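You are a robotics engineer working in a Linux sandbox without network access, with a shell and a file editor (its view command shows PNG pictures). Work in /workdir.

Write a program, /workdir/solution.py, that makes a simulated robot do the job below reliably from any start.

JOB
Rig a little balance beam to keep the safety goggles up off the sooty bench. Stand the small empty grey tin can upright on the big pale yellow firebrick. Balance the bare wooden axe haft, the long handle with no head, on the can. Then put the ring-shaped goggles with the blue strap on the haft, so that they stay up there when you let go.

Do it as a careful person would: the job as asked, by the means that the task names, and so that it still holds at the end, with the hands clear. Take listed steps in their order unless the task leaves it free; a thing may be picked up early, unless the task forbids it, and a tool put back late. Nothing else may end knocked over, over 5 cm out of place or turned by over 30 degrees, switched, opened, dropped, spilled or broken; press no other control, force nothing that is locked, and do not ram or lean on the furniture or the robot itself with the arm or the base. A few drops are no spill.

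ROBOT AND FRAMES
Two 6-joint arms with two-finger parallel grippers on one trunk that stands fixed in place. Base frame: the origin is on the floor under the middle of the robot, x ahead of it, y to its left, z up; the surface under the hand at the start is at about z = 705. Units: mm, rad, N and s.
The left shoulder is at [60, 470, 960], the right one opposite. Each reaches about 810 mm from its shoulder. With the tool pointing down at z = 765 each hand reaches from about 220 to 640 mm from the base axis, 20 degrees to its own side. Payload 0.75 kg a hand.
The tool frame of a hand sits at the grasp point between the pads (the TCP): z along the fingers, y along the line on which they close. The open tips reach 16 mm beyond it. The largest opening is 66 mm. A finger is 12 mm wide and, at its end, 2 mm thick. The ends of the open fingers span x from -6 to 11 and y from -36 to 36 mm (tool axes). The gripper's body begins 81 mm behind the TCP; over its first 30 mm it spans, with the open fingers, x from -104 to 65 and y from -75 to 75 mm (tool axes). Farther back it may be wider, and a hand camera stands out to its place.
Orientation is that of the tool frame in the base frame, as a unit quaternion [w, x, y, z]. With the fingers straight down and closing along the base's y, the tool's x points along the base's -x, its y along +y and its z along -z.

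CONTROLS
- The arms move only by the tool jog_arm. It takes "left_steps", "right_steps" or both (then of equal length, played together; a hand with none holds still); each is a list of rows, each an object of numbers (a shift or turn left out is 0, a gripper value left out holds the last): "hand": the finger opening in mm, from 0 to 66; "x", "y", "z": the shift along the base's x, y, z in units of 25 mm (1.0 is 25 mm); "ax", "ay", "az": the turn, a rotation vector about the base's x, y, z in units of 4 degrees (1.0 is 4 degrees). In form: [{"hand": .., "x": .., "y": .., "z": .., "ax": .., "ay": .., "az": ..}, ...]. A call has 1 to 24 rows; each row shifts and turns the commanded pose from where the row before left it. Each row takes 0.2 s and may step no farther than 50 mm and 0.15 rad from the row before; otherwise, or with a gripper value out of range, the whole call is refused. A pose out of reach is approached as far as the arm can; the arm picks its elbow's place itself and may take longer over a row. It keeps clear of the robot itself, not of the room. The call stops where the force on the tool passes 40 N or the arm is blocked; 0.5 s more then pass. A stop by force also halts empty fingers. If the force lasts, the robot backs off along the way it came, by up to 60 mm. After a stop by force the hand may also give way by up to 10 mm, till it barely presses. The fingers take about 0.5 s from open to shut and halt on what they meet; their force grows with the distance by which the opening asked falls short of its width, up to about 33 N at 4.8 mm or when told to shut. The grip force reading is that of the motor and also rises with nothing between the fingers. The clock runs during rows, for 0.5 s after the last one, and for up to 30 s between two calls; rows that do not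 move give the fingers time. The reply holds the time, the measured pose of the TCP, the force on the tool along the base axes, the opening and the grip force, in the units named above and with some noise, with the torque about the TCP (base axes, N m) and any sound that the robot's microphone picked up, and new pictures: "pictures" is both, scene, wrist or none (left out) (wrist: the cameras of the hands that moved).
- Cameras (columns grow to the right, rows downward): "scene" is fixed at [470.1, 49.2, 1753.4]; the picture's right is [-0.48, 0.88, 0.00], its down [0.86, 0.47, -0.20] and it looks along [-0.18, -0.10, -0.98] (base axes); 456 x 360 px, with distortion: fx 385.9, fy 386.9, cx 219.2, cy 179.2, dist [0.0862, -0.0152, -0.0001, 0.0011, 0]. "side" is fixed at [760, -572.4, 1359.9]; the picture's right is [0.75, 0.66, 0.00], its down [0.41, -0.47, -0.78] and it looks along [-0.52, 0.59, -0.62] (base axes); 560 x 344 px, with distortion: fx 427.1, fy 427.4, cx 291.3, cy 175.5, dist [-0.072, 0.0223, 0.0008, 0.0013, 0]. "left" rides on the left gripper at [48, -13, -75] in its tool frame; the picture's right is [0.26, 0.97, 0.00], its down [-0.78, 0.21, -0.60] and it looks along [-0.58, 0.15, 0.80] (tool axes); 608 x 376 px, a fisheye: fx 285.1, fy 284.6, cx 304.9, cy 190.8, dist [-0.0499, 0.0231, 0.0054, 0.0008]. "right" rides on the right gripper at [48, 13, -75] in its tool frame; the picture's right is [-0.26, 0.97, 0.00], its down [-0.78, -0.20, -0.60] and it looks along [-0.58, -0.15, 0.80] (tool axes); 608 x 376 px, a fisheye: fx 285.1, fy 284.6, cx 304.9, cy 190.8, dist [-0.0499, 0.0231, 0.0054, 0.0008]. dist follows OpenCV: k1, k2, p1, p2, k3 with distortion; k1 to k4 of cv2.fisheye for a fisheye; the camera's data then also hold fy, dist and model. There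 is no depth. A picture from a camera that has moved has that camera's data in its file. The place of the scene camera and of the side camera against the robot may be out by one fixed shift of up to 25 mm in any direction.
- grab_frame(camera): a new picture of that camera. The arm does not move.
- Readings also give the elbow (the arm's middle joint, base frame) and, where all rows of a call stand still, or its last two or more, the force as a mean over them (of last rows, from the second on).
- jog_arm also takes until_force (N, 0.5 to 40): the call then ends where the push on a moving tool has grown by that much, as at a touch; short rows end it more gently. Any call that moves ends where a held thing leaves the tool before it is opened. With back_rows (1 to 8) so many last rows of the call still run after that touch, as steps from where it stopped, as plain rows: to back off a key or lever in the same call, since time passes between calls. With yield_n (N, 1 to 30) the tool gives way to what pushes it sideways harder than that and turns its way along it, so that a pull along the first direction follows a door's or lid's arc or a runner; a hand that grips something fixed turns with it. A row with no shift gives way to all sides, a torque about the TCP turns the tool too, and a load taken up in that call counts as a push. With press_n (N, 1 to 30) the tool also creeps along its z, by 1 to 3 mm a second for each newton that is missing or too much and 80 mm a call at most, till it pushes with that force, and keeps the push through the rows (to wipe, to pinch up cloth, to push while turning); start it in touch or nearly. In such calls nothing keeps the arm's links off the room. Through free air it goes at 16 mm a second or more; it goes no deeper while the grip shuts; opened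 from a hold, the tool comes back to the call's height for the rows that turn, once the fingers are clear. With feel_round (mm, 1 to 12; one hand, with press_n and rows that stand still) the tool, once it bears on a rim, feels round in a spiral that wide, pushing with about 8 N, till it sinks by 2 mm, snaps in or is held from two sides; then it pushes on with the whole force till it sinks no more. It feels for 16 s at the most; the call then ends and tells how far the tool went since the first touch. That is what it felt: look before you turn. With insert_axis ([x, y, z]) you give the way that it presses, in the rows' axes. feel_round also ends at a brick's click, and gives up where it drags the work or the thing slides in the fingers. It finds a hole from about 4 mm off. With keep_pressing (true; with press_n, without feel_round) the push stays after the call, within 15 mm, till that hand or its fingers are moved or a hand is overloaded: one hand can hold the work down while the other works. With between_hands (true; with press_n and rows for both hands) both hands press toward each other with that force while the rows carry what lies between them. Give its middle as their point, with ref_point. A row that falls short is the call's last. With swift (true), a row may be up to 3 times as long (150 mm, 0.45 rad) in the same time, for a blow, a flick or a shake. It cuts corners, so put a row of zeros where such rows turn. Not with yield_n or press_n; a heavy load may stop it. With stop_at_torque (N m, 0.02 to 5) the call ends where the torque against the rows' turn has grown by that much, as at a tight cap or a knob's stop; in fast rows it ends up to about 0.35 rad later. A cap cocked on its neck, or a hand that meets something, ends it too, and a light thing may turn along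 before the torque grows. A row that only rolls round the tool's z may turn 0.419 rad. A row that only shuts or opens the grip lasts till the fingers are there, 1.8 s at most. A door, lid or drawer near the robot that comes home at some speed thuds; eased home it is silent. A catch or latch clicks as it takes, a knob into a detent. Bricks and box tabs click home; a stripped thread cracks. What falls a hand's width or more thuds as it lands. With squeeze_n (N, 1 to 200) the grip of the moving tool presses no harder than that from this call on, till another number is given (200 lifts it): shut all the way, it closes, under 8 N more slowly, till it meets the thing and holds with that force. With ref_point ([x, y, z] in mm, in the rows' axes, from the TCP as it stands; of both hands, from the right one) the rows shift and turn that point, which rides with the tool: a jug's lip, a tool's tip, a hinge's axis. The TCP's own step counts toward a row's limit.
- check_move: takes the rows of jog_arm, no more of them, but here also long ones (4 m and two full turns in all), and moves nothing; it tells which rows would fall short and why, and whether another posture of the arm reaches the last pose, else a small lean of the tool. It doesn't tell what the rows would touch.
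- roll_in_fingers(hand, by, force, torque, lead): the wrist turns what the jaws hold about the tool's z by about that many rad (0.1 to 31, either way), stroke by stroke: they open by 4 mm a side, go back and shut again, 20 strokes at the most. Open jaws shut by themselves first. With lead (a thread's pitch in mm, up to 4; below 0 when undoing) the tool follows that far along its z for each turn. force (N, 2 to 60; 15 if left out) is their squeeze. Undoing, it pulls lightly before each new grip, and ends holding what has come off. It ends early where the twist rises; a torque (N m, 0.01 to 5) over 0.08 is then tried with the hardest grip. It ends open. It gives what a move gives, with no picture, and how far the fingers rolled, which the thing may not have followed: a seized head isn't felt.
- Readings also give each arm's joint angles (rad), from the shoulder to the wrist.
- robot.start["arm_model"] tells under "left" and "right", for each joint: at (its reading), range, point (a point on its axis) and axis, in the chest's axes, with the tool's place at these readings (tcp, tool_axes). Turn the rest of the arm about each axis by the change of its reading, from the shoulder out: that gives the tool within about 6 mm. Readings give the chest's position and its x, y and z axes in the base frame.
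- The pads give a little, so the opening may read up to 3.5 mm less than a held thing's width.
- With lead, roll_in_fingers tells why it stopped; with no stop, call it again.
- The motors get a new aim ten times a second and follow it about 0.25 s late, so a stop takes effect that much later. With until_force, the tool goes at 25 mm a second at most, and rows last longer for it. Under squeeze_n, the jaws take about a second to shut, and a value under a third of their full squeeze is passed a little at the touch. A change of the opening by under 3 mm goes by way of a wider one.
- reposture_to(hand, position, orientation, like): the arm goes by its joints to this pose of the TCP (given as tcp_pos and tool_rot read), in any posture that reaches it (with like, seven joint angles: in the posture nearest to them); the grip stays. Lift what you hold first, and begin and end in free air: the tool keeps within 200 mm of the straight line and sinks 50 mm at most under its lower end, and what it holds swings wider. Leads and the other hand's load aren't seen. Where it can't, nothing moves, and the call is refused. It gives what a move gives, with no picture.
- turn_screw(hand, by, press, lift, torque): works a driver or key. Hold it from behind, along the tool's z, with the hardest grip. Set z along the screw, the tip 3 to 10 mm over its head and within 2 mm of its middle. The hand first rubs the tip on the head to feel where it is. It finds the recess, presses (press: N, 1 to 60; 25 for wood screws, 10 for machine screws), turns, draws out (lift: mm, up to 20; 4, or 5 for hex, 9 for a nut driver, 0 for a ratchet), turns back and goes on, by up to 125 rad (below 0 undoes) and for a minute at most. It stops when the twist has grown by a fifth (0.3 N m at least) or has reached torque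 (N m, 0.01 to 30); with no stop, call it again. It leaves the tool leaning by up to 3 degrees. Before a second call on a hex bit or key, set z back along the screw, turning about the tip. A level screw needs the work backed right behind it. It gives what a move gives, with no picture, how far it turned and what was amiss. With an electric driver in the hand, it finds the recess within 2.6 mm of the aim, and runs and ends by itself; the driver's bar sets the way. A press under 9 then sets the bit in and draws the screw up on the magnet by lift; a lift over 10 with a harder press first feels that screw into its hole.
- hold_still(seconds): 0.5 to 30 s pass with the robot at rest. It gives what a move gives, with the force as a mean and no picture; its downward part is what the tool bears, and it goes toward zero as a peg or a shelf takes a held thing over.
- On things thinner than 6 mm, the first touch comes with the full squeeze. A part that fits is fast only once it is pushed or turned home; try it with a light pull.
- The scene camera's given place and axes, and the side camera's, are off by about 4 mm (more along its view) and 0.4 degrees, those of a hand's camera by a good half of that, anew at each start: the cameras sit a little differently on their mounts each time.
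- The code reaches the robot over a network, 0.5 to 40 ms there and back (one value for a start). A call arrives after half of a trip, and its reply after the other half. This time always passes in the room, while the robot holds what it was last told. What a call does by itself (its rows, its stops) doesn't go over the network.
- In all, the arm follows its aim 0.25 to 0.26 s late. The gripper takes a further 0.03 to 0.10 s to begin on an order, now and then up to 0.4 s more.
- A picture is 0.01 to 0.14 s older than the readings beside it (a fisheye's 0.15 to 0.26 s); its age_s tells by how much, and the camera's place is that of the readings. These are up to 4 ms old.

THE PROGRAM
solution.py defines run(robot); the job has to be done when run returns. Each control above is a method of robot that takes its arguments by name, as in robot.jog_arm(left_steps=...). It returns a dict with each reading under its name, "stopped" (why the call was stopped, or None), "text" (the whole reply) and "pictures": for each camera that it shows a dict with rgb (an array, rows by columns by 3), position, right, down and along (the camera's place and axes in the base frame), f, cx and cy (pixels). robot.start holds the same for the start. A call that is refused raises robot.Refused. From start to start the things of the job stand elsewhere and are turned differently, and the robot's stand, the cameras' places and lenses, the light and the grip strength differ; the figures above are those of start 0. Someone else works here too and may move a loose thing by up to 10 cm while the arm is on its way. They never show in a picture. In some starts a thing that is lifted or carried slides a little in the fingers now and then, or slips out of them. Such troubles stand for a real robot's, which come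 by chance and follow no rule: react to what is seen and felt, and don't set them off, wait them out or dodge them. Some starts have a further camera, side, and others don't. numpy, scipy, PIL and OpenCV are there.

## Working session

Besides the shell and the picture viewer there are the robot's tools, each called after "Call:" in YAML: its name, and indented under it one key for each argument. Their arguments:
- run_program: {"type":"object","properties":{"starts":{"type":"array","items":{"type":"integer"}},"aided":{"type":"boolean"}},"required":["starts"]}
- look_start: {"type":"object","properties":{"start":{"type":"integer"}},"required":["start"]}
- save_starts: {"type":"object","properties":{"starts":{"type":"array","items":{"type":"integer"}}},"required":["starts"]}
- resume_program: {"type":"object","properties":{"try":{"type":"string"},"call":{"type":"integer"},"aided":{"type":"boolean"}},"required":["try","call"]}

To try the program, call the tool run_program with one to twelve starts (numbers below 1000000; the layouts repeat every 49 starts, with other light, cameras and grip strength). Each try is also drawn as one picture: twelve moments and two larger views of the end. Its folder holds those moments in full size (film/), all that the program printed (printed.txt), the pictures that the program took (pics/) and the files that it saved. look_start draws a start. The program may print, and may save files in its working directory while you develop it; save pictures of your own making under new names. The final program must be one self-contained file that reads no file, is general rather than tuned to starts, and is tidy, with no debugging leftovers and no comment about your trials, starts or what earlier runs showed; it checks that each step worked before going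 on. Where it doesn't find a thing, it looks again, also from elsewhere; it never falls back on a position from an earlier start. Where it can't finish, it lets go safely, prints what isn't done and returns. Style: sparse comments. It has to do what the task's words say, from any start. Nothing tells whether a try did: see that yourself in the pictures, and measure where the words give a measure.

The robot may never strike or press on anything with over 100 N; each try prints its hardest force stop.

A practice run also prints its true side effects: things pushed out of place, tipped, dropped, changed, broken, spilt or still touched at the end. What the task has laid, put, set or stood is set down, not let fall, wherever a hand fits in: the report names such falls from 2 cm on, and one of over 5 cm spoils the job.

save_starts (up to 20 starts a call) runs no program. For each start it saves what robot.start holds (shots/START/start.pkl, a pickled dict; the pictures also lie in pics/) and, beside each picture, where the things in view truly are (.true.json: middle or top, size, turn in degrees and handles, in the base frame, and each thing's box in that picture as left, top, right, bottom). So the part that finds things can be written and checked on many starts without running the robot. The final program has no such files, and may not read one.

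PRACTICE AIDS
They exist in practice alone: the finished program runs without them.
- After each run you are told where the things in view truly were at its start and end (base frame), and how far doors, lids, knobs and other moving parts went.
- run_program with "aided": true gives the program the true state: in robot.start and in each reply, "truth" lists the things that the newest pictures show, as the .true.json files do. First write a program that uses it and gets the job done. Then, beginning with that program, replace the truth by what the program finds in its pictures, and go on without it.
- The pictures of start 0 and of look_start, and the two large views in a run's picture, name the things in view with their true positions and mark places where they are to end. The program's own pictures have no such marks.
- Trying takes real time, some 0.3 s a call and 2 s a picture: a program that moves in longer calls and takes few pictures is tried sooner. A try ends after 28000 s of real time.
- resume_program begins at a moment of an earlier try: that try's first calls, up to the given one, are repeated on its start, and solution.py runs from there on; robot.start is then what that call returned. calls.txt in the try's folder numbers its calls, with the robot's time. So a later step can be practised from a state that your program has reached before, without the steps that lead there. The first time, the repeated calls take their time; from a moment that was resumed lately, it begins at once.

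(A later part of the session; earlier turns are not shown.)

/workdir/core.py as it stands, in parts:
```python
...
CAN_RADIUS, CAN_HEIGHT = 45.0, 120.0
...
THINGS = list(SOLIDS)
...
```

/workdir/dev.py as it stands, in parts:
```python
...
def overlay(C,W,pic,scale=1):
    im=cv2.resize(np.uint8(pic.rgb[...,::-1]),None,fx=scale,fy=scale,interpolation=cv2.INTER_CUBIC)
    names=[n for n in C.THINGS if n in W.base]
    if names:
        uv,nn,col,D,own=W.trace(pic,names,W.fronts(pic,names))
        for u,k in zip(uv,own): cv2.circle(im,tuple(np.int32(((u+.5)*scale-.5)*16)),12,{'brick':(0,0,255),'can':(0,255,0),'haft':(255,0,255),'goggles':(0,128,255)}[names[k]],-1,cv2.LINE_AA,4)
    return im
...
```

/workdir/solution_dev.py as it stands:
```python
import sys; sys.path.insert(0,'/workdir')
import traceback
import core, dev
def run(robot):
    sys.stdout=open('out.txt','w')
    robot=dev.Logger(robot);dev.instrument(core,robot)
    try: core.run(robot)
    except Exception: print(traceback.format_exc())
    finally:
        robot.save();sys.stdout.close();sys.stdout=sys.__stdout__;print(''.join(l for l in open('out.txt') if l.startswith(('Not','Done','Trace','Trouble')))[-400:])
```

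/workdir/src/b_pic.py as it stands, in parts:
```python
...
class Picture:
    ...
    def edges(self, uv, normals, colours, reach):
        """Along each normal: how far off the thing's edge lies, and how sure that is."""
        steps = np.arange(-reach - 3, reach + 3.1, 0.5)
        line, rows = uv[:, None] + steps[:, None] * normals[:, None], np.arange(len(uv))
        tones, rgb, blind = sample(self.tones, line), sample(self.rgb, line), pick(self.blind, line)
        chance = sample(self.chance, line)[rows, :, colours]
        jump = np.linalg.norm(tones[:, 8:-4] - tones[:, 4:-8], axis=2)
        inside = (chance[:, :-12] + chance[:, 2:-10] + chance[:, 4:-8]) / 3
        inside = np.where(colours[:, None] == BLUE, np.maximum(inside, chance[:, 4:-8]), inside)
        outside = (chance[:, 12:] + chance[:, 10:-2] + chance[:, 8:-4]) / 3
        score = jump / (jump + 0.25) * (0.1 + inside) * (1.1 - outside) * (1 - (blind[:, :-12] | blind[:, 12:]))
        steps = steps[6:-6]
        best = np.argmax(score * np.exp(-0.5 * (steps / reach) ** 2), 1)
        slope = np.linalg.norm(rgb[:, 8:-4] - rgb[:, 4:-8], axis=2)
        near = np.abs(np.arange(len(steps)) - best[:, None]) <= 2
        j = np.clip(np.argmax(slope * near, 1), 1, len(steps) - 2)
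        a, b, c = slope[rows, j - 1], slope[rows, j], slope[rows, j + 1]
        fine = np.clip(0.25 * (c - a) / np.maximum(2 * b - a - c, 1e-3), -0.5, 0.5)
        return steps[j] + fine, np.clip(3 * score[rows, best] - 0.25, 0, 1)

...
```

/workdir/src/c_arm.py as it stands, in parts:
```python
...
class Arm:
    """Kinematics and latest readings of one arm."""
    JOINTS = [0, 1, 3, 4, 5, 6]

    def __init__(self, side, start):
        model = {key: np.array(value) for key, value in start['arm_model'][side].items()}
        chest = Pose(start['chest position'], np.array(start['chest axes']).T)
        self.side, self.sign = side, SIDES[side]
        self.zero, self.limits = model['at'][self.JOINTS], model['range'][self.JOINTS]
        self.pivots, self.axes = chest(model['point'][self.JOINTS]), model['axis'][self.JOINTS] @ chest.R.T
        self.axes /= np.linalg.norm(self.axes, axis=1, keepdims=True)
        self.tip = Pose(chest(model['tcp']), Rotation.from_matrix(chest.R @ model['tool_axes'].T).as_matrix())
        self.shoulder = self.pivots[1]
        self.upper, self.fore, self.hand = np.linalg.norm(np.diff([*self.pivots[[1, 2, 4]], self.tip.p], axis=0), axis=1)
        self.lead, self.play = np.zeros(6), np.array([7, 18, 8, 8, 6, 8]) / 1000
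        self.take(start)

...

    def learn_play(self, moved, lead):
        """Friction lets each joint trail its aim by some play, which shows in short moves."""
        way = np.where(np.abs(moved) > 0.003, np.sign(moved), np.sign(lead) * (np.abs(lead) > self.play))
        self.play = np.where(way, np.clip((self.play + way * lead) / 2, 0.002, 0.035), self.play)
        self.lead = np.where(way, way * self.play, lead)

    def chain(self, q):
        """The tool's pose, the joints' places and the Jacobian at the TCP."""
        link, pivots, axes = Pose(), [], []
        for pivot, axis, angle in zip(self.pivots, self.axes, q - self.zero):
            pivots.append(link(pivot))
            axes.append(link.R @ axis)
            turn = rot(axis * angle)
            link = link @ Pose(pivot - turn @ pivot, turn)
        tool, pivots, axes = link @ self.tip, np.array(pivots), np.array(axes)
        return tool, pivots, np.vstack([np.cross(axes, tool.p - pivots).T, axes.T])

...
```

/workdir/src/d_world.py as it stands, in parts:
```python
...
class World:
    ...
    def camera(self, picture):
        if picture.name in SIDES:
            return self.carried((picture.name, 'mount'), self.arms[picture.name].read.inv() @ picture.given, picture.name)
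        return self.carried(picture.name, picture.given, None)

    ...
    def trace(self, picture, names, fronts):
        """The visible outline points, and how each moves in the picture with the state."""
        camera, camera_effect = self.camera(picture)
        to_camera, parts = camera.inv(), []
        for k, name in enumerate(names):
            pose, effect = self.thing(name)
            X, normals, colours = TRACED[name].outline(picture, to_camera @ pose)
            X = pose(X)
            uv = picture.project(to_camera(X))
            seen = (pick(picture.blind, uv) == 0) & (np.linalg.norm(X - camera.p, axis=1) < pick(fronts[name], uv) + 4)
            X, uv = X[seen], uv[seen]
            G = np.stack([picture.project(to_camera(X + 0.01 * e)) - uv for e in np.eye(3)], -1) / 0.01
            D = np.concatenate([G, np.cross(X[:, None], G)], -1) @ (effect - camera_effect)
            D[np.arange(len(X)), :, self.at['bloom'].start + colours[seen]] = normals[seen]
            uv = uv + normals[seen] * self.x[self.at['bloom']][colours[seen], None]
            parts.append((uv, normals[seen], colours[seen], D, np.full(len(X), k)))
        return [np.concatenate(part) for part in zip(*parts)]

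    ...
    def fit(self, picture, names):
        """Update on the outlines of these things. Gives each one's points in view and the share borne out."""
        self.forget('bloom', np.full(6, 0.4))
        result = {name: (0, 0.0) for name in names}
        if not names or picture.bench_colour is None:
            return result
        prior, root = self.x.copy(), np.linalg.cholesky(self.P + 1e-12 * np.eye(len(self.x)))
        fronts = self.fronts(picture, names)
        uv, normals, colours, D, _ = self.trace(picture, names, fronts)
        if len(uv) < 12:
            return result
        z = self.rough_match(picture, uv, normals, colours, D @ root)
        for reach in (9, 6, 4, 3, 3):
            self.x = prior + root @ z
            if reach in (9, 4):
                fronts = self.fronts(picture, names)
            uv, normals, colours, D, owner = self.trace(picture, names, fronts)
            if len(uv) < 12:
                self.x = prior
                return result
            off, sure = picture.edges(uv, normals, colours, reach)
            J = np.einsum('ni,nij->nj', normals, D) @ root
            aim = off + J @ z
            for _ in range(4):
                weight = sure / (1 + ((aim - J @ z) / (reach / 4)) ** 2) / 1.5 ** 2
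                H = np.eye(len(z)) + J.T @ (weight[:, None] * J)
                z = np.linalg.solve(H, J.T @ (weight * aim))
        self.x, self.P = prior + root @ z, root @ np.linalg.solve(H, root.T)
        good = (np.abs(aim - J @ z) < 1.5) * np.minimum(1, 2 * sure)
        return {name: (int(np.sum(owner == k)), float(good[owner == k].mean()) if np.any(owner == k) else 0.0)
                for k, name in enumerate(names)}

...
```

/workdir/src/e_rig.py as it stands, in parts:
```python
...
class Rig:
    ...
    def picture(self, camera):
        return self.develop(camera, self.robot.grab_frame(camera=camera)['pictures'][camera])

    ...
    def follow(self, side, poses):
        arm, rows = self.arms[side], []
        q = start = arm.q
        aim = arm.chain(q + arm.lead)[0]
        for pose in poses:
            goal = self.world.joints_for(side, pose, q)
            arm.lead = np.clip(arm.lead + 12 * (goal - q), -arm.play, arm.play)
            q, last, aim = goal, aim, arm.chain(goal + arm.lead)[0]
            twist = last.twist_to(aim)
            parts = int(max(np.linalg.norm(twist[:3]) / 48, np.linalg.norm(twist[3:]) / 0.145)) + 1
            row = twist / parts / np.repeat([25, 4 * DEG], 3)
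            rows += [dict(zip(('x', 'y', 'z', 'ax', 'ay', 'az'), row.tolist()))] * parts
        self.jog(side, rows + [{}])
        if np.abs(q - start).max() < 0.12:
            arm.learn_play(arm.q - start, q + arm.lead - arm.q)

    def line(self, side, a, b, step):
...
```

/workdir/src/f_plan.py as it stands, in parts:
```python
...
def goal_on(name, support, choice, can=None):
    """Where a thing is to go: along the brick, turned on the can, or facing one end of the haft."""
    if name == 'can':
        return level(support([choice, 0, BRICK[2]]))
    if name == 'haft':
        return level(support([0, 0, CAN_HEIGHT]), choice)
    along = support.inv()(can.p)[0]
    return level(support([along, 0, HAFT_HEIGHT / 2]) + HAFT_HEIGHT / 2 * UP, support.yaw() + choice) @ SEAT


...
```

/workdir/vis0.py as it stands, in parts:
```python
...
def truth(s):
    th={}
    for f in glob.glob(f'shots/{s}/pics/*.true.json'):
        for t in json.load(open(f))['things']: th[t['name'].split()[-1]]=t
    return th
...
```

View /workdir/v/a.png

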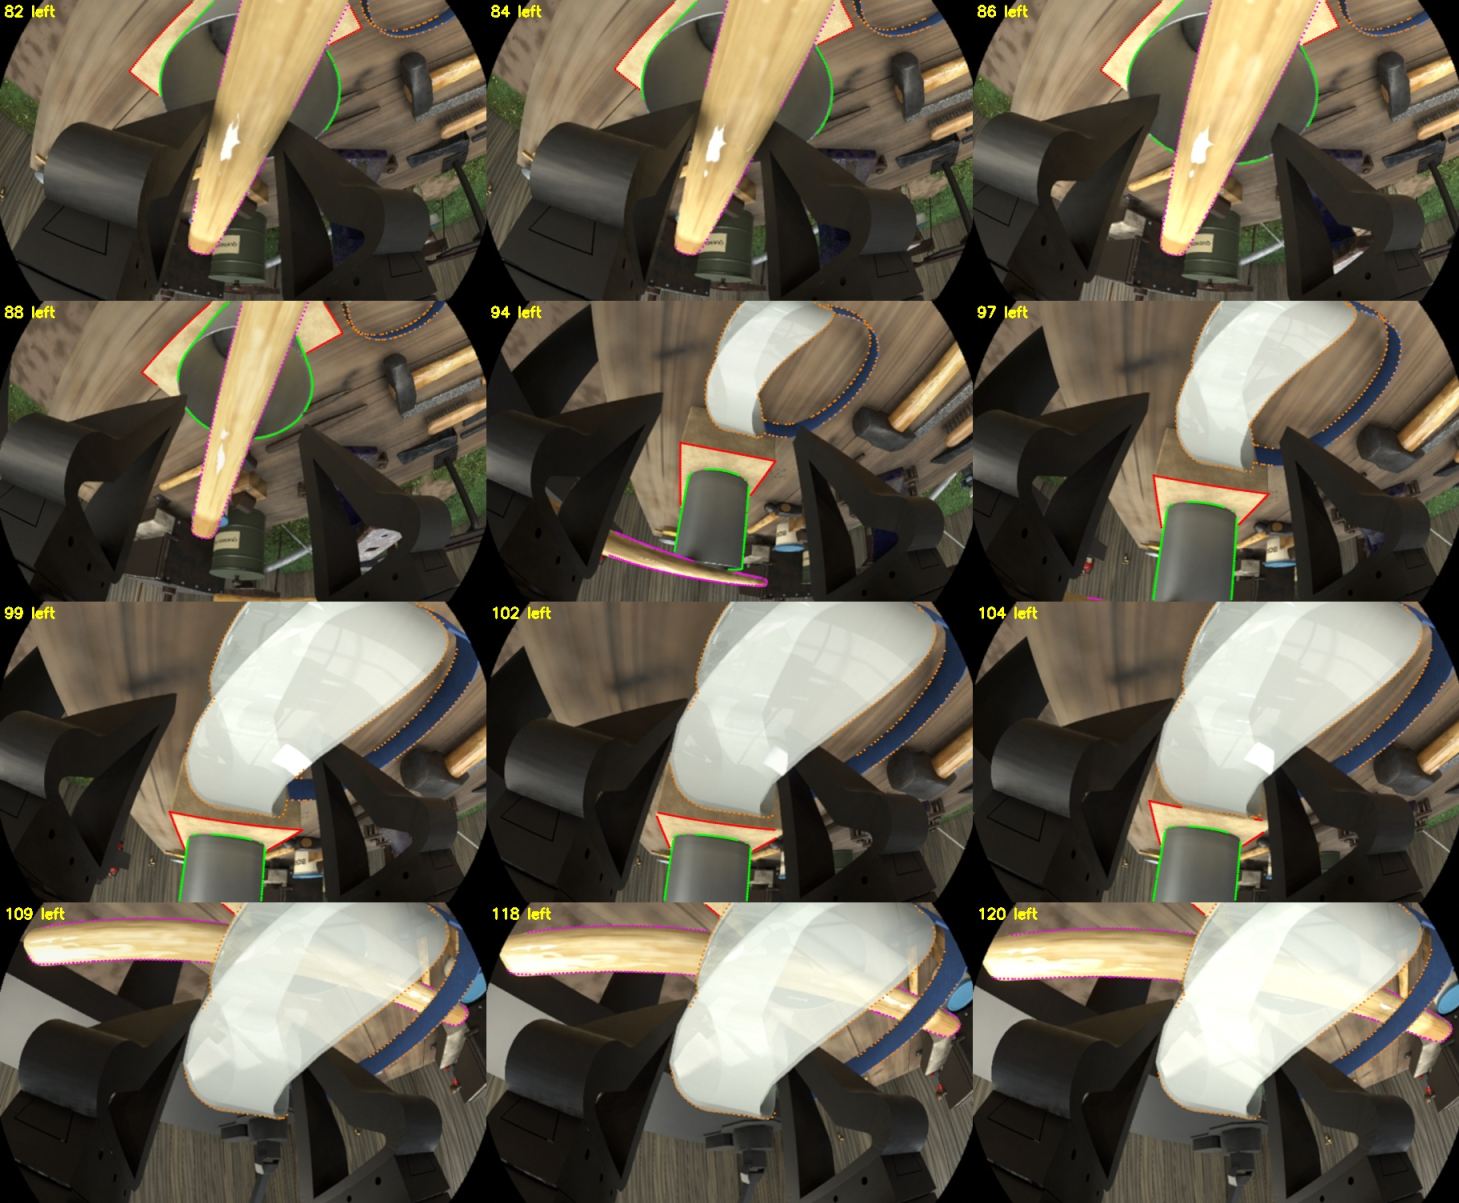

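```bash
cd /workdir; python - <<'E'
s=open('src/c_arm.py').read()
a=s.index('    def learn_play');b=s.index('    def chain')
s=s[:a]+'''    def learn_play(self, meant, moved):
        """Friction lets each joint trail its aim by some play, which shows in small corrections."""
        way = np.sign(meant) * (np.abs(meant) > 0.002) * (np.abs(self.lead) >= self.play)
        change = np.clip(0.4 * way * (meant - moved), -0.3 * self.play, 0.003)
        self.play = np.clip(self.play + change, self.PLAY / 3, self.PLAY * 2)
        self.lead = np.where(way, way * self.play, np.clip(self.lead + meant - moved, -self.play, self.play))

'''+s[b:]
s=s.replace("np.zeros(6), np.array([7, 18, 8, 8, 6, 8]) / 1000","np.zeros(6), self.PLAY")
s=s.replace("    JOINTS = [0, 1, 3, 4, 5, 6]\n","    JOINTS = [0, 1, 3, 4, 5, 6]\n    PLAY = np.array([6, 20, 8, 8, 6, 8]) / 1000\n")
open('src/c_arm.py','w').write(s)
s=open('src/e_rig.py').read()
s=s.replace('''        if np.abs(q - start).max() < 0.12:
            arm.learn_play(arm.q - start, q + arm.lead - arm.q)
''','''        if len(poses) == 1 and np.abs(q - start).max() < 0.08:
            arm.learn_play(q - start, arm.q - start)
''')
open('src/e_rig.py','w').write(s)
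s=open('src/d_world.py').read()
s=s.replace('''            parts.append((uv, normals[seen], colours[seen], D, np.full(len(X), k)))''','''            # Near the camera, errors of the shapes count for more than those of the picture.
            blur = np.hypot(1, 0.45 * picture.focal[0] / np.linalg.norm(X - camera.p, axis=1))
            parts.append((uv, normals[seen], colours[seen], D, blur, np.full(len(X), k)))''')
s=s.replace("uv, normals, colours, D, _ = self.trace","uv, normals, colours, D, _, _ = self.trace").replace("uv, normals, colours, D, owner = self.trace","uv, normals, colours, D, blur, owner = self.trace")
s=s.replace("off, sure = picture.edges(uv, normals, colours, reach)","off, sure = picture.edges(uv, normals, colours, reach * blur)")
s=s.replace("weight = sure / (1 + ((aim - J @ z) / (reach / 4)) ** 2) / 1.5 ** 2","weight = sure / (1 + ((aim - J @ z) / (reach * blur / 4)) ** 2) / (1.5 * blur) ** 2")
s=s.replace("(np.abs(aim - J @ z) < 1.5)","(np.abs(aim - J @ z) < 1.5 * blur)")
open('src/d_world.py','w').write(s)
s=open('src/b_pic.py').read()
s=s.replace("steps = np.arange(-reach - 3, reach + 3.1, 0.5)","steps = np.arange(-np.ceil(reach.max()) - 3, np.ceil(reach.max()) + 3.1, 0.5)")
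s=s.replace("        best = np.argmax(score * np.exp(-0.5 * (steps / reach) ** 2), 1)","        score *= np.abs(steps) <= reach[:, None]\n        best = np.argmax(score * np.exp(-0.5 * (steps / reach[:, None]) ** 2), 1)")
open('src/b_pic.py','w').write(s)
s=open('dev.py').read()
s=s.replace("uv,nn,col,D,own=","uv,nn,col,D,blur,own=")
open('dev.py','w').write(s)
s=open('src/f_plan.py').read()
s=s.replace("support([0, 0, CAN_HEIGHT]), choice)","support([0, 0, CAN_HEIGHT - 1]), choice)")
open('src/f_plan.py','w').write(s)
s=open('solution_dev.py').read()
s=s.replace("    try: core.run(robot)\n","""    try:
        core.run(robot)
        for _ in range(2):
            robot.grab_frame(camera='scene');print('truth',[(n,t['centre'],t['tilt'],t['yaw']) for n,t in robot.truth.items() if n in core.THINGS[1:]])
            robot.hold_still(seconds=10)
""")
open('solution_dev.py','w').write(s)
E
cp solution_dev.py solution.py; sh build.sh
```

```text
(no output)
```

Call:
run_program:
  starts: [0,1,4,7,9,14]
  aided: true

```text
start 0: the program ran to its end; ended at 101 s after 73 calls; force stops 0; side effects: none; picture: runs/010_start0/film.png
truly, at the start (base frame, mm): tin water can middle [393.0, -308.0, 765.0], turned -74.0 degrees; yellow firebrick middle [486.0, -65.0, 737.0], turned -76.0 degrees; hickory axe haft middle [347.0, 172.0, 716.0], turned 95.0 degrees; safety goggles middle [506.0, 234.0, 742.0], turned -88.0 degrees
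truly, at the end (base frame, mm): tin water can middle [461.0, -11.0, 829.0], turned -102.0 degrees; yellow firebrick middle [486.0, -65.0, 737.0], turned -76.0 degrees; hickory axe haft middle [348.0, 173.0, 716.0], turned 94.0 degrees; safety goggles middle [506.0, 234.0, 742.0], turned -88.0 degrees; cross-pein hammer middle [665.0, 290.0, 721.0], turned -90.0 degrees; centre punch middle [635.0, 0.0, 711.0], turned 0.0 degrees; round hot punch middle [680.0, -35.0, 714.0], turned 0.0 degrees; beeswax tin middle [380.0, -670.0, 716.0], turned -90.0 degrees; outside callipers middle [428.0, 618.0, 709.0], turned 90.0 degrees; flat file middle [745.0, 289.0, 714.0], turned -90.0 degrees; calliper leg middle [450.0, 586.0, 707.0], turned to 0.0 degrees (shut 0.0, open 60.0)
truly, parts that move: vice jaw slides from 0 (shut) to 80 (open) mm: 0 at the start, 0 to 0 on the way, 0 at the end; calliper leg turns from 0 (shut) to 60 (open) degrees: 0 at the start, 0 to 0 on the way, 0 at the end; vice screw bar turns from 0 (shut) to 200 (open) degrees: 0 at the start, 0 to 0 on the way, 0 at the end; forge door turns from 0 (shut) to 100 (open) degrees: 0 at the start, 0 to 0 on the way, 0 at the end
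Not done: the left arm was stopped: stopped in row 8 (left hand): the held thing left the tool; the commanded pose is now the measured one

start 1: the program ran to its end; ended at 194 s after 142 calls; force stops 0; side effects: none; picture: runs/010_start1/film.png
truly, at the start (base frame, mm): tin water can middle [475.0, -232.0, 765.0], turned 92.0 degrees; yellow firebrick middle [500.0, 0.0, 737.0], turned -90.0 degrees; hickory axe haft middle [364.0, -214.0, 716.0], turned -87.0 degrees; safety goggles middle [389.0, 286.0, 742.0], turned 30.0 degrees; centre punch middle [635.0, 50.0, 711.0], turned 0.0 degrees
truly, at the end (base frame, mm): tin water can middle [500.0, -30.0, 829.0], turned -164.0 degrees; yellow firebrick middle [500.0, 0.0, 737.0], turned -90.0 degrees; hickory axe haft middle [501.0, -31.0, 899.0], turned -113.0 degrees; safety goggles middle [500.0, -26.0, 937.0], turned 157.0 degrees; vice jaw middle [202.0, 740.0, 775.0], slid to 0.0 (shut 0.0, open 80.0); beeswax tin middle [380.0, -620.0, 716.0], turned -90.0 degrees; outside callipers middle [428.0, 668.0, 709.0], turned 90.0 degrees; calliper leg middle [450.0, 636.0, 707.0], turned to 0.0 degrees (shut 0.0, open 60.0)
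truly, parts that move: vice jaw slides from 0 (shut) to 80 (open) mm: 0 at the start, 0 to 0 on the way, 0 at the end; calliper leg turns from 0 (shut) to 60 (open) degrees: 0 at the start, 0 to 0 on the way, 0 at the end

start 4: the program ran to its end; ended at 199 s after 141 calls; force stops 0; side effects: none; picture: runs/010_start4/film.png
truly, at the start (base frame, mm): tin water can middle [488.0, -281.0, 765.0], turned 83.0 degrees; yellow firebrick middle [503.0, -92.0, 737.0], turned 102.0 degrees; hickory axe haft middle [339.0, -289.0, 716.0], turned -83.0 degrees; safety goggles middle [429.0, 181.0, 742.0], turned 88.0 degrees; centre punch middle [635.0, 0.0, 711.0], turned 0.0 degrees; cross-pein hammer middle [665.0, 290.0, 721.0], turned -90.0 degrees; round hot punch middle [680.0, -35.0, 714.0], turned 0.0 degrees
truly, at the end (base frame, mm): tin water can middle [497.0, -64.0, 829.0], turned -57.0 degrees; yellow firebrick middle [503.0, -92.0, 737.0], turned 102.0 degrees; hickory axe haft middle [496.0, -64.0, 899.0], turned 69.0 degrees; safety goggles middle [496.0, -58.0, 937.0], turned 158.0 degrees; vice jaw middle [202.0, 690.0, 775.0], slid to 0.0 (shut 0.0, open 80.0); outside callipers middle [428.0, 618.0, 709.0], turned 90.0 degrees; calliper leg middle [450.0, 586.0, 707.0], turned to 0.0 degrees (shut 0.0, open 60.0); beeswax tin middle [380.0, -670.0, 716.0], turned -90.0 degrees
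truly, parts that move: vice jaw slides from 0 (shut) to 80 (open) mm: 0 at the start, 0 to 0 on the way, 0 at the end; calliper leg turns from 0 (shut) to 60 (open) degrees: 0 at the start, 0 to 0 on the way, 0 at the end; vice screw bar turns from 0 (shut) to 200 (open) degrees: 0 at the start, 0 to 0 on the way, 0 at the end

start 7: the program ran to its end; ended at 159 s after 118 calls; force stops 0; side effects: goggles is still touched; picture: runs/010_start7/film.png
truly, at the start (base frame, mm): tin water can middle [474.0, -337.0, 765.0], turned -2.0 degrees; yellow firebrick middle [494.0, -61.0, 737.0], turned 95.0 degrees; hickory axe haft middle [310.0, -235.0, 716.0], turned -90.0 degrees; safety goggles middle [481.0, 223.0, 742.0], turned -62.0 degrees; centre punch middle [635.0, 50.0, 711.0], turned 0.0 degrees; forge door middle [735.0, -600.0, 887.0], turned to 0.0 degrees (shut 0.0, open 100.0); round hot punch middle [680.0, 15.0, 714.0], turned 0.0 degrees; beeswax tin middle [380.0, -620.0, 716.0], turned -90.0 degrees; cross-pein hammer middle [665.0, 340.0, 721.0], turned -90.0 degrees
truly, at the end (base frame, mm): tin water can middle [493.0, -33.0, 829.0], turned -8.0 degrees; yellow firebrick middle [494.0, -61.0, 737.0], turned 95.0 degrees; hickory axe haft middle [492.0, -33.0, 899.0], turned -105.0 degrees; safety goggles middle [470.0, 222.0, 773.0], turned -69.0 degrees; cross-pein hammer middle [665.0, 340.0, 721.0], turned -90.0 degrees; flat file middle [745.0, 339.0, 714.0], turned -90.0 degrees; centre punch middle [635.0, 50.0, 711.0], turned 0.0 degrees; wire brush middle [790.0, 360.0, 725.0], turned -90.0 degrees; calliper leg middle [450.0, 636.0, 707.0], turned to 0.0 degrees (shut 0.0, open 60.0); round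 hot punch middle [680.0, 15.0, 714.0], turned 0.0 degrees; rusty offcut middle [725.0, 580.0, 709.0], turned -90.0 degrees; beeswax tin middle [380.0, -620.0, 716.0], turned -90.0 degrees
truly, parts that move: forge door turns from 0 (shut) to 100 (open) degrees: 0 at the start, 0 to 0 on the way, 0 at the end; vice jaw slides from 0 (shut) to 80 (open) mm: 0 at the start, 0 to 0 on the way, 0 at the end; calliper leg turns from 0 (shut) to 60 (open) degrees: 0 at the start, 0 to 0 on the way, 0 at the end
Not done: no clear way for the left hand

start 9: the program ran to its end; ended at 208 s after 147 calls; force stops 0; side effects: none; picture: runs/010_start9/film.png
truly, at the start (base frame, mm): tin water can middle [436.0, -363.0, 765.0], turned -137.0 degrees; yellow firebrick middle [518.0, -18.0, 737.0], turned -93.0 degrees; hickory axe haft middle [372.0, 251.0, 716.0], turned 91.0 degrees; safety goggles middle [502.0, 241.0, 742.0], turned -8.0 degrees; centre punch middle [635.0, 50.0, 711.0], turned 0.0 degrees; cross-pein hammer middle [665.0, 340.0, 721.0], turned -90.0 degrees; round hot punch middle [680.0, 15.0, 714.0], turned 0.0 degrees
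truly, at the end (base frame, mm): tin water can middle [520.0, 36.0, 829.0], turned -152.0 degrees; yellow firebrick middle [518.0, -18.0, 737.0], turned -93.0 degrees; hickory axe haft middle [520.0, 22.0, 899.0], turned 123.0 degrees; safety goggles middle [491.0, 461.0, 742.0], turned 42.0 degrees; beeswax tin middle [380.0, -620.0, 716.0], turned -90.0 degrees; outside callipers middle [428.0, 668.0, 709.0], turned 90.0 degrees; calliper leg middle [450.0, 636.0, 707.0], turned to 0.0 degrees (shut 0.0, open 60.0)
truly, parts that move: vice jaw slides from 0 (shut) to 80 (open) mm: 0 at the start, 0 to 0 on the way, 0 at the end; calliper leg turns from 0 (shut) to 60 (open) degrees: 0 at the start, 0 to 0 on the way, 0 at the end; forge door turns from 0 (shut) to 100 (open) degrees: 0 at the start, 0 to 0 on the way, 0 at the end

start 14: the program ran to its end; ended at 70 s after 41 calls; force stops 1, the hardest at 40 N; side effects: water can is still touched; picture: runs/010_start14/film.png
truly, at the start (base frame, mm): tin water can middle [512.0, -270.0, 765.0], turned 97.0 degrees; yellow firebrick middle [490.0, -46.0, 737.0], turned -107.0 degrees; hickory axe haft middle [355.0, -262.0, 716.0], turned -92.0 degrees; safety goggles middle [487.0, 278.0, 742.0], turned 64.0 degrees; lid middle [755.0, -310.0, 781.0], turned -90.0 degrees; forge door middle [735.0, -600.0, 887.0], turned to 0.0 degrees (shut 0.0, open 100.0); centre punch middle [635.0, 50.0, 711.0], turned 0.0 degrees; beeswax tin middle [380.0, -620.0, 716.0], turned -90.0 degrees; ball-pein hammer middle [650.0, -267.0, 717.0], turned 90.0 degrees; borax tub middle [755.0, -310.0, 744.0], turned -90.0 degrees; round hot punch middle [680.0, 15.0, 714.0], turned 0.0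 degrees; bottom fuller middle [750.0, -200.0, 749.0], turned -90.0 degrees; cross-pein hammer middle [665.0, 340.0, 721.0], turned -90.0 degrees
truly, at the end (base frame, mm): tin water can middle [490.0, -47.0, 856.0], turned -7.0 degrees; yellow firebrick middle [490.0, -46.0, 737.0], turned -107.0 degrees; hickory axe haft middle [355.0, -262.0, 716.0], turned -92.0 degrees; safety goggles middle [487.0, 278.0, 742.0], turned 64.0 degrees; ball-pein hammer middle [650.0, -267.0, 717.0], turned 90.0 degrees; centre punch middle [635.0, 50.0, 711.0], turned 0.0 degrees; round hot punch middle [680.0, 15.0, 714.0], turned 0.0 degrees; bottom fuller middle [750.0, -200.0, 749.0], turned -90.0 degrees; lid middle [755.0, -310.0, 781.0], turned -90.0 degrees; cross-pein hammer middle [665.0, 340.0, 721.0], turned -90.0 degrees; borax tub middle [755.0, -310.0, 744.0], turned -90.0 degrees; vice jaw middle [202.0, 740.0, 775.0], slid to 0.0 (shut 0.0, open 80.0); axe head forging middle [891.0, 17.0, 926.0], turned -124.0 degrees; outside callipers middle [428.0, 668.0, 709.0], turned 90.0 degrees; calliper leg middle [450.0, 636.0, 707.0], turned to 0.0 degrees (shut 0.0, open 60.0)
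truly, parts that move: forge door turns from 0 (shut) to 100 (open) degrees: 0 at the start, 0 to 0 on the way, 0 at the end; vice jaw slides from 0 (shut) to 80 (open) mm: 0 at the start, 0 to 0 on the way, 0 at the end; calliper leg turns from 0 (shut) to 60 (open) degrees: 0 at the start, 0 to 0 on the way, 0 at the end
Not done: the right arm was stopped: stopped in row 3 (right hand): the force on the tool passed its limit at 40 N (the readings are from after the stop); the commanded pose is now the measured one
```

```bash
cd /workdir; tail -14 runs/010_start0/out.txt | cut -c1-200; echo; tail -22 runs/010_start14/out.txt| cut -c1-200; echo; tail -45 runs/010_start9/out.txt| cut -c1-200; tail -2 runs/010_start{1,4}/out.txt; tail -12 runs/010_start7/out.txt| cut -c1-200
```

```text
 61   left  b48:0.90 c34:0.97 h107:1.00 g54:0.87   b[ 8  1 -1] c[8 0 1]t0/0 h[8 1 0]t0/5 g[10  0  0]t1/1
 62 l n1 to [355 173 727] miss [0.5 0.5 0.2] [-0.   0.1  0.2] F[-6  6  8] w56.1 play[ 3 19  7  4  3  4]
 62 == fingers left 0
       width 28.3
 64   left  b24:0.87 c24:0.79 h68:0.97 g56:0.86   b[ 8  1 -1] c[8 0 1]t0/0 h*[9 1 0]t1/5 g[10  0  0]t1/1
 65 l n5 to [356 172 751] miss [ 1.8 -1.3  1.3] [-0.1  0.2  0. ] F[  8  -7 -14] w28.3 play[ 3 19  7  4  3  4]
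 66   left  b25:0.88 c38:1.00 h70:0.99 g89:0.88   b[ 8  1 -1] c[8 0 1]t0/0 h*[8 2 0]t1/5 g[10  0  0]t1/1
 67   scene b123:1.00 c65:1.00 h91:1.00 g209:0.83   b[ 8  1 -1] c[7 0 1]t0/0 h*[8 1 0]t1/5 g[9 0 0]t1/1
 68   side  b118:1.00 c87:0.99 h46:0.70 g198:0.94   b[ 8  0 -1] c[8 0 1]t0/0 h*[8 1 0]t1/5 g[9 0 0]t1/1
 68 == set_down haft left 2.0943951023931953 56
 69 l n29 to [468 -12 945] miss [ 108.5 -180.1  106.8] [ 0.7  2.  25.1] F[ 4 -1  6] w0.0 play[ 3 19  7  4  3  4]
Not done: the left arm was stopped: stopped in row 8 (left hand): the held thing left the tool; the commanded pose is now the measured one
truth [('can', [461.0, -11.0, 829.0], 0, -102.0), ('haft', [348.0, 173.0, 716.0], 5, 94.0), ('goggles', [506.0, 234.0, 742.0], 1, -88.0)]
truth [('can', [461.0, -11.0, 829.0], 0, -102.0), ('haft', [348.0, 173.0, 716.0], 5, 94.0), ('goggles', [506.0, 234.0, 742.0], 1, -88.0)]

 20 r n1 to [ 554 -279  812] miss [-1.7 -1.4 -3. ] [ 0.   0.  -0.1] F[-18  -5  -1] w44.1 play[ 3 19  5  3  4  4]
 21 r n1 to [ 554 -279  812] miss [-0.7  0.1 -0.9] [-0.1 -0.   0.2] F[19  7 -1] w44.1 play[ 3 19  7  3  5  4]
 22   right b42:0.92 c145:0.94 h17:0.91 g29:0.80   b[-1 -4  0] c[-2 -3  0]t1/0 h[ 0 -3  1]t0/5 g[ 0 -3  0]t0/1
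 23 r n1 to [ 554 -279  812] miss [0.6 0.5 2. ] [ 0.1 -0.1  0.2] F[22  6 -4] w44.1 play[ 3 20  6  3  4  5]
 24 r n1 to [ 554 -279  812] miss [ 1.4 -0.2  1.2] [-0.1 -0.3 -0.2] F[10  4 -4] w44.1 play[ 3 21  7  3  4  3]
 25 r n1 to [ 554 -279  812] miss [0.5 0.2 0.7] [ 0.1 -0.1  0. ] F[ 0  0 -6] w44.1 play[ 3 21  7  3  4  3]
 25 == fingers right 0
       width 2.8
 27   right b0:0.00 c76:0.92 h6:0.85 g0:0.00   b[ 0 -4  0] c*[-1 -3  0]t2/1 h[ 0 -3  1]t0/5 g[ 0 -3  0]t0/1
 28 r n5 to [ 556 -281  838] miss [2.4 0.9 6.2] [ 0.3 -0.8 -0. ] F[ -3  -1 -10] w2.8 play[ 3 21  7  3  4  3]
 29   right b0:0.00 c74:0.91 h1:0.00 g0:0.00   b[ 0 -4  0] c*[-1 -4  0]t1/1 h[ 0 -3  1]t0/5 g[ 0 -3  0]t0/1
 30   scene b139:0.99 c52:0.97 h203:1.00 g196:0.97   b[ 0 -4  0] c*[-1 -4 -1]t1/1 h[ 0 -3  1]t0/5 g[-1 -3  0]t0/1
 31   side  b154:0.90 c49:1.00 h82:0.90 g186:0.98   b[ 0 -4  0] c*[-1 -4  0]t1/1 h[ 0 -3  1]t0/5 g[-1 -3  0]t0/1
 31 == set_down can right 0.0 44
 33 r n44 to [472 -90 910] miss [-4.  -1.5 -1.5] [ 3.6 -1.4  0.3] F[-26 -26  -7] w2.2 play[ 3 21  7  3  4  3]
 34   right b56:1.00 c74:0.74 h158:0.99 g0:0.00   b[ 1 -3  0] c*[ 1 -4  1]t4/4 h[ 0 -2  1]t0/5 g[ 0 -2  0]t0/1
 35   scene b87:0.95 c25:0.97 h113:0.99 g196:0.96   b[ 0 -3  0] c*[ 0 -4  1]t4/4 h[ 0 -2  1]t0/5 g[ 0 -2  0]t0/1
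 36   side  b124:1.00 c85:0.99 h128:0.96 g186:0.98   b[ 0 -3  0] c*[ 0 -4  1]t4/4 h[ 0 -3  1]t0/5 g[ 0 -2  0]t0/1
 37 r n6 to [472 -89 887] miss [ -0.6  -0.6 -20.5] [ 2.9 -1.7  0.3] F[-26 -24  -7] w2.2 play[ 3 21  7  3  4  3]
Not done: the right arm was stopped: stopped in row 3 (right hand): the force on the tool passed its limit at 40 N (the readings are from after the stop); the commanded pose is now the measured one
truth [('can', [489.0, -48.0, 857.0], 3, -7.0), ('haft', [355.0, -262.0, 716.0], 5, -92.0), ('goggles', [487.0, 278.0, 742.0], 1, 64.0)]
truth [('can', [490.0, -47.0, 857.0], 3, -7.0), ('haft', [355.0, -262.0, 716.0], 5, -92.0), ('goggles', [487.0, 278.0, 742.0], 1, 64.0)]

 99 l n1 to [494 183 809] miss [ 2.1 -0.8  2.4] [-0.1 -0.4 -0.1] F[1 1 0] w66.2 play[ 3 24  6  3  4  4]
100 l n1 to [494 183 809] miss [-1.4  0.3 -1.2] [-0.   0.3  0.1] F[-14  10  -2] w66.2 play[ 3 24  4  3  4  4]
101 l n1 to [494 183 809] miss [-0.5  0.1 -0.1] [ 0.3 -0.2 -0.3] F[11 -9  2] w66.2 play[ 3 24  5  3  4  4]
102   left  b57:0.88 c17:1.00 h0:0.00 g183:0.95   b[ 0  0 -1] c[0 0 1]t0/0 h[-6  5  1]t1/5 g[-1  1  0]t0/1
103 l n6 to [494 183 764] miss [ 0.1 -1.2 -0.9] [-0.1  0.3 -0.2] F[ 5 -2  5] w66.2 play[ 3 24  5  3  4  4]
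104 l n1 to [494 183 764] miss [ 2.  -0.3  2.1] [-0.  -0.3  0.2] F[-9  7  4] w66.2 play[ 3 23  8  3  5  3]
105 l n1 to [494 183 764] miss [-0.9 -1.1 -0.9] [-0.1 -0.1 -0.1] F[-12   7   0] w66.2 play[ 3 23  6  3  3  3]
106 l n1 to [494 183 764] miss [-0.2  0.7  0.1] [ 0.1  0.  -0. ] F[10 -6  1] w66.2 play[ 3 23  7  3  3  3]
107   left  b28:0.56 c0:0.00 h0:0.00 g204:0.93   b[ 0  0 -1] c[0 0 1]t0/0 h[-6  5  1]t1/5 g[0 1 0]t0/1
108 l n1 to [494 183 764] miss [-1.2 -0.2 -1. ] [ 0.2  0.2 -0. ] F[ 15 -11  -6] w66.2 play[ 3 22  7  3  3  3]
109 l n1 to [494 183 764] miss [-0.7 -0.5 -1.1] [ 0.1  0.3 -0. ] F[ 4 -3  0] w66.2 play[ 3 22  7  3  5  3]
109 == fingers left 0
       width 41.9
111   left  b30:0.44 c0:0.00 h0:0.00 g177:0.95   b[ 0  0 -1] c[0 0 1]t0/0 h[-6  5  1]t1/5 g*[-1  1  0]t0/1
112 l n5 to [494 184 790] miss [0.2 0.2 1.7] [-0.1 -0.1 -0. ] F[-2  2 -9] w41.9 play[ 3 22  7  3  5  3]
113   left  b48:0.79 c11:0.91 h0:0.00 g179:0.96   b[ 0  0 -1] c[0 0 1]t0/0 h[-6  5  1]t1/5 g*[-1  1  0]t0/1
114   scene b86:0.96 c36:0.89 h137:0.09 g56:0.79 MISSING ['haft']  b[ 0  0 -1] c[0 0 1]t0/0 h[-6  5  1]t1/5 g*[-1  1 -1]t0/1
115   side  b94:0.87 c64:0.92 h175:0.08 g111:0.92 MISSING ['haft']  b[ 0  0 -1] c[0 0 1]t0/0 h[-6  5  1]t1/5 g*[-1  1 -1]t1/1
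115 == set_down goggles left 1.5707963267948966 66
118 l n57 to [478  91 988] miss [-5.9  3.4  2.3] [-1.2 -3.8  0.4] F[ 6 -5  5] w41.9 play[ 3 22  7  3  5  3]
119   left  b37:0.88 c0:0.00 h157:0.02 g174:0.23 MISSING ['haft', 'goggles']  b[ 0  0 -1] c[0 0 1]t0/0 h[-7  5  1]t1/5 g*[-5 -3  9]t5/6
120   scene b50:0.98 c10:0.67 h84:0.00 g103:0.21 MISSING ['haft', 'goggles']  b[ 0  0 -1] c[0 0 1]t0/0 h[-7  5  1]t1/5 g*[-4 -3  9]t5/6
121   side  b100:0.88 c49:0.92 h207:0.07 g158:0.59 MISSING ['haft']  b[ 0  1 -1] c[-1  1  1]t0/0 h[-7  5  1]t1/5 g*[-1 -1  6]t5/6
122 l n5 to [475  89 965] miss [ 0.2  0.6 -5. ] [0.5 0.5 0.1] F[ 23 -21   6] w41.8 play[ 3 22  7  3  5  3]
123 l n1 to [475  89 965] miss [ 0.5 -0.5 -2.3] [ 0.3  0.4 -0.2] F[ 7 -9 11] w41.8 play[ 3 25  7  3  8  3]
124 l n1 to [475  89 965] miss [ 1.  -0.9  3.9] [-0.4 -0.5  0. ] F[-22  18  -5] w41.8 play[ 3 23  9  3  7  3]
125 l n1 to [475  89 965] miss [-2.5  0.2 -1.6] [ 0.3  0.3 -0.1] F[-2  2 -8] w41.8 play[ 3 25  6  3  8  3]
126 l n1 to [475  89 965] miss [-1.8 -0.6  0.1] [ 0.2  0.2 -0.1] F[ 13 -11  -2] w41.8 play[ 4 25  5  3  8  3]
127 l n1 to [475  89 965] miss [ 0.5  0.9 -0. ] [-0.1  0.2 -0. ] F[ 21 -19   2] w41.8 play[ 3 25  5  3  8  3]
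128   left  b26:0.77 c18:0.63 h151:0.17 g165:0.70 MISSING ['haft']  b[ 0  0 -1] c[0 1 1]t0/0 h[ 2 15  1]t1/5 g*[0 1 2]t9/10
129 l n3 to [473  88 964] miss [-0.3 -3.   2.2] [-0.4 -0.4 -0.3] F[-17  15  -4] w41.8 play[ 3 25  5  3  8  3]
130 l n1 to [473  88 964] miss [-1.   1.5  1.9] [ 0.1  0.2 -0.1] F[-19  19  -4] w41.8 play[ 3 25  5  3  6  3]
131 l n1 to [473  88 964] miss [1.1 0.1 1.1] [-0.1 -0.5  0.2] F[ 11 -10  -4] w41.8 play[ 3 27  5  3  4  3]
132 l n1 to [473  88 964] miss [-0.  -0.9 -0. ] [-0.3 -0.1 -0.2] F[ 7 -6 -3] w41.8 play[ 3 27  6  3  6  3]
133   left  b19:1.00 c23:0.59 h152:0.21 g166:0.88 MISSING ['haft']  b[ 0  0 -1] c[0 1 1]t0/0 h[ 2 15  1]t1/5 g*[1 1 0]t8/9
134 l n4 to [474  89 960] miss [-1.4  0.6 -0.9] [ 0.6  0.3 -0.3] F[ 3 -3 10] w41.8 play[ 3 27  6  3  6  3]
135   left  b29:1.00 c23:0.49 h149:0.23 g167:0.89 MISSING ['haft']  b[ 0  0 -1] c[-1  1  1]t0/0 h[ 1 14  1]t1/1 g*[0 1 0]t9/9
137   left  b1:1.00 c41:0.84 h151:0.20 g160:0.92 MISSING ['haft']  b[-1  0  0] c[0 0 1]t0/0 h[ 0 14  1]t1/4 g[-2  0  3]t18/20
138 l n10 to [ 472   99 1033] miss [0.7 1.9 5.4] [-0.4 -0.6  0.4] F[-21  18 -10] w66.0 play[ 3 27  6  3  6  3]
139   left  b35:0.82 c65:0.98 h193:0.83 g140:0.01 MISSING ['goggles']  b[0 1 0] c[2 1 1]t0/0 h[-5 10  2]t1/5 g[  36 -411  193]t18/1
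141 l n26 to [ 300  480 1080] miss [  3.5   2.  -21. ] [-2.6 -0.6  0.5] F[10 -1  4] w66.0 play[ 3 27  6  3  6  3]
142   scene b59:1.00 c28:0.97 h162:0.81 g197:0.00 MISSING ['goggles']  b[-1  0  0] c[0 0 1]t0/0 h[-6  9  2]t1/5 g[  35 -411  193]t18/1
143   side  b90:1.00 c42:0.95 h206:0.76 g185:0.00 MISSING ['goggles']  b[-1  0  0] c[0 0 1]t0/0 h[-7  8  2]t1/5 g[  35 -412  193]t18/1
truth [('can', [520.0, 36.0, 829.0], 0, -152.0), ('haft', [520.0, 22.0, 899.0], 5, 123.0), ('goggles', [491.0, 461.0, 742.0], 1, 42.0)]
truth [('can', [520.0, 36.0, 829.0], 0, -152.0), ('haft', [520.0, 22.0, 899.0], 5, 123.0), ('goggles', [491.0, 461.0, 742.0], 1, 42.0)]
108 l n1 to [458 303 740] miss [ 1.3 -0.1  0.4] [-0.1 -0.4  0. ] F[ 14  -4 -10] w40.0 play[ 6 20  7  3  3  3]
108 == fingers left 0
       width 3.0
110   left  b0:0.00 c0:0.00 h0:0.00 g155:0.89   b[ 7  3 -1] c[6 3 1]t0/0 h[5 4 2]t0/5 g*[7 3 0]t1/2
111 l n5 to [455 301 766] miss [-0.8  0.6  1.3] [ 0.1 -0.1 -0. ] F[ 17  -5 -11] w3.0 play[ 6 20  7  3  3  3]
112   left  b0:0.00 c0:0.00 h0:0.00 g152:0.91   b[ 7  3 -1] c[6 3 1]t0/0 h[5 4 2]t0/5 g*[7 5 1]t2/2
113   scene b100:1.00 c52:0.59 h249:0.85 g90:0.94   b[ 7  3 -1] c[6 3 1]t0/0 h[5 4 2]t0/5 g*[6 4 1]t2/2
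114   side  b113:0.99 c67:0.96 h230:0.96 g115:0.93   b[ 7  3 -1] c[6 3 1]t0/0 h[5 4 2]t0/5 g*[6 4 0]t2/2
114 == set_down goggles left -1.5707963267948966 40
Not done: no clear way for the left hand
truth [('can', [493.0, -33.0, 829.0], 0, -8.0), ('haft', [492.0, -33.0, 899.0], 5, -105.0), ('goggles', [471.0, 221.0, 769.0], 2, -69.0)]
truth [('can', [493.0, -33.0, 829.0], 0, -8.0), ('haft', [492.0, -33.0, 899.0], 5, -105.0), ('goggles', [470.0, 222.0, 771.0], 2, -69.0)]tail: option used in invalid context -- 2
```

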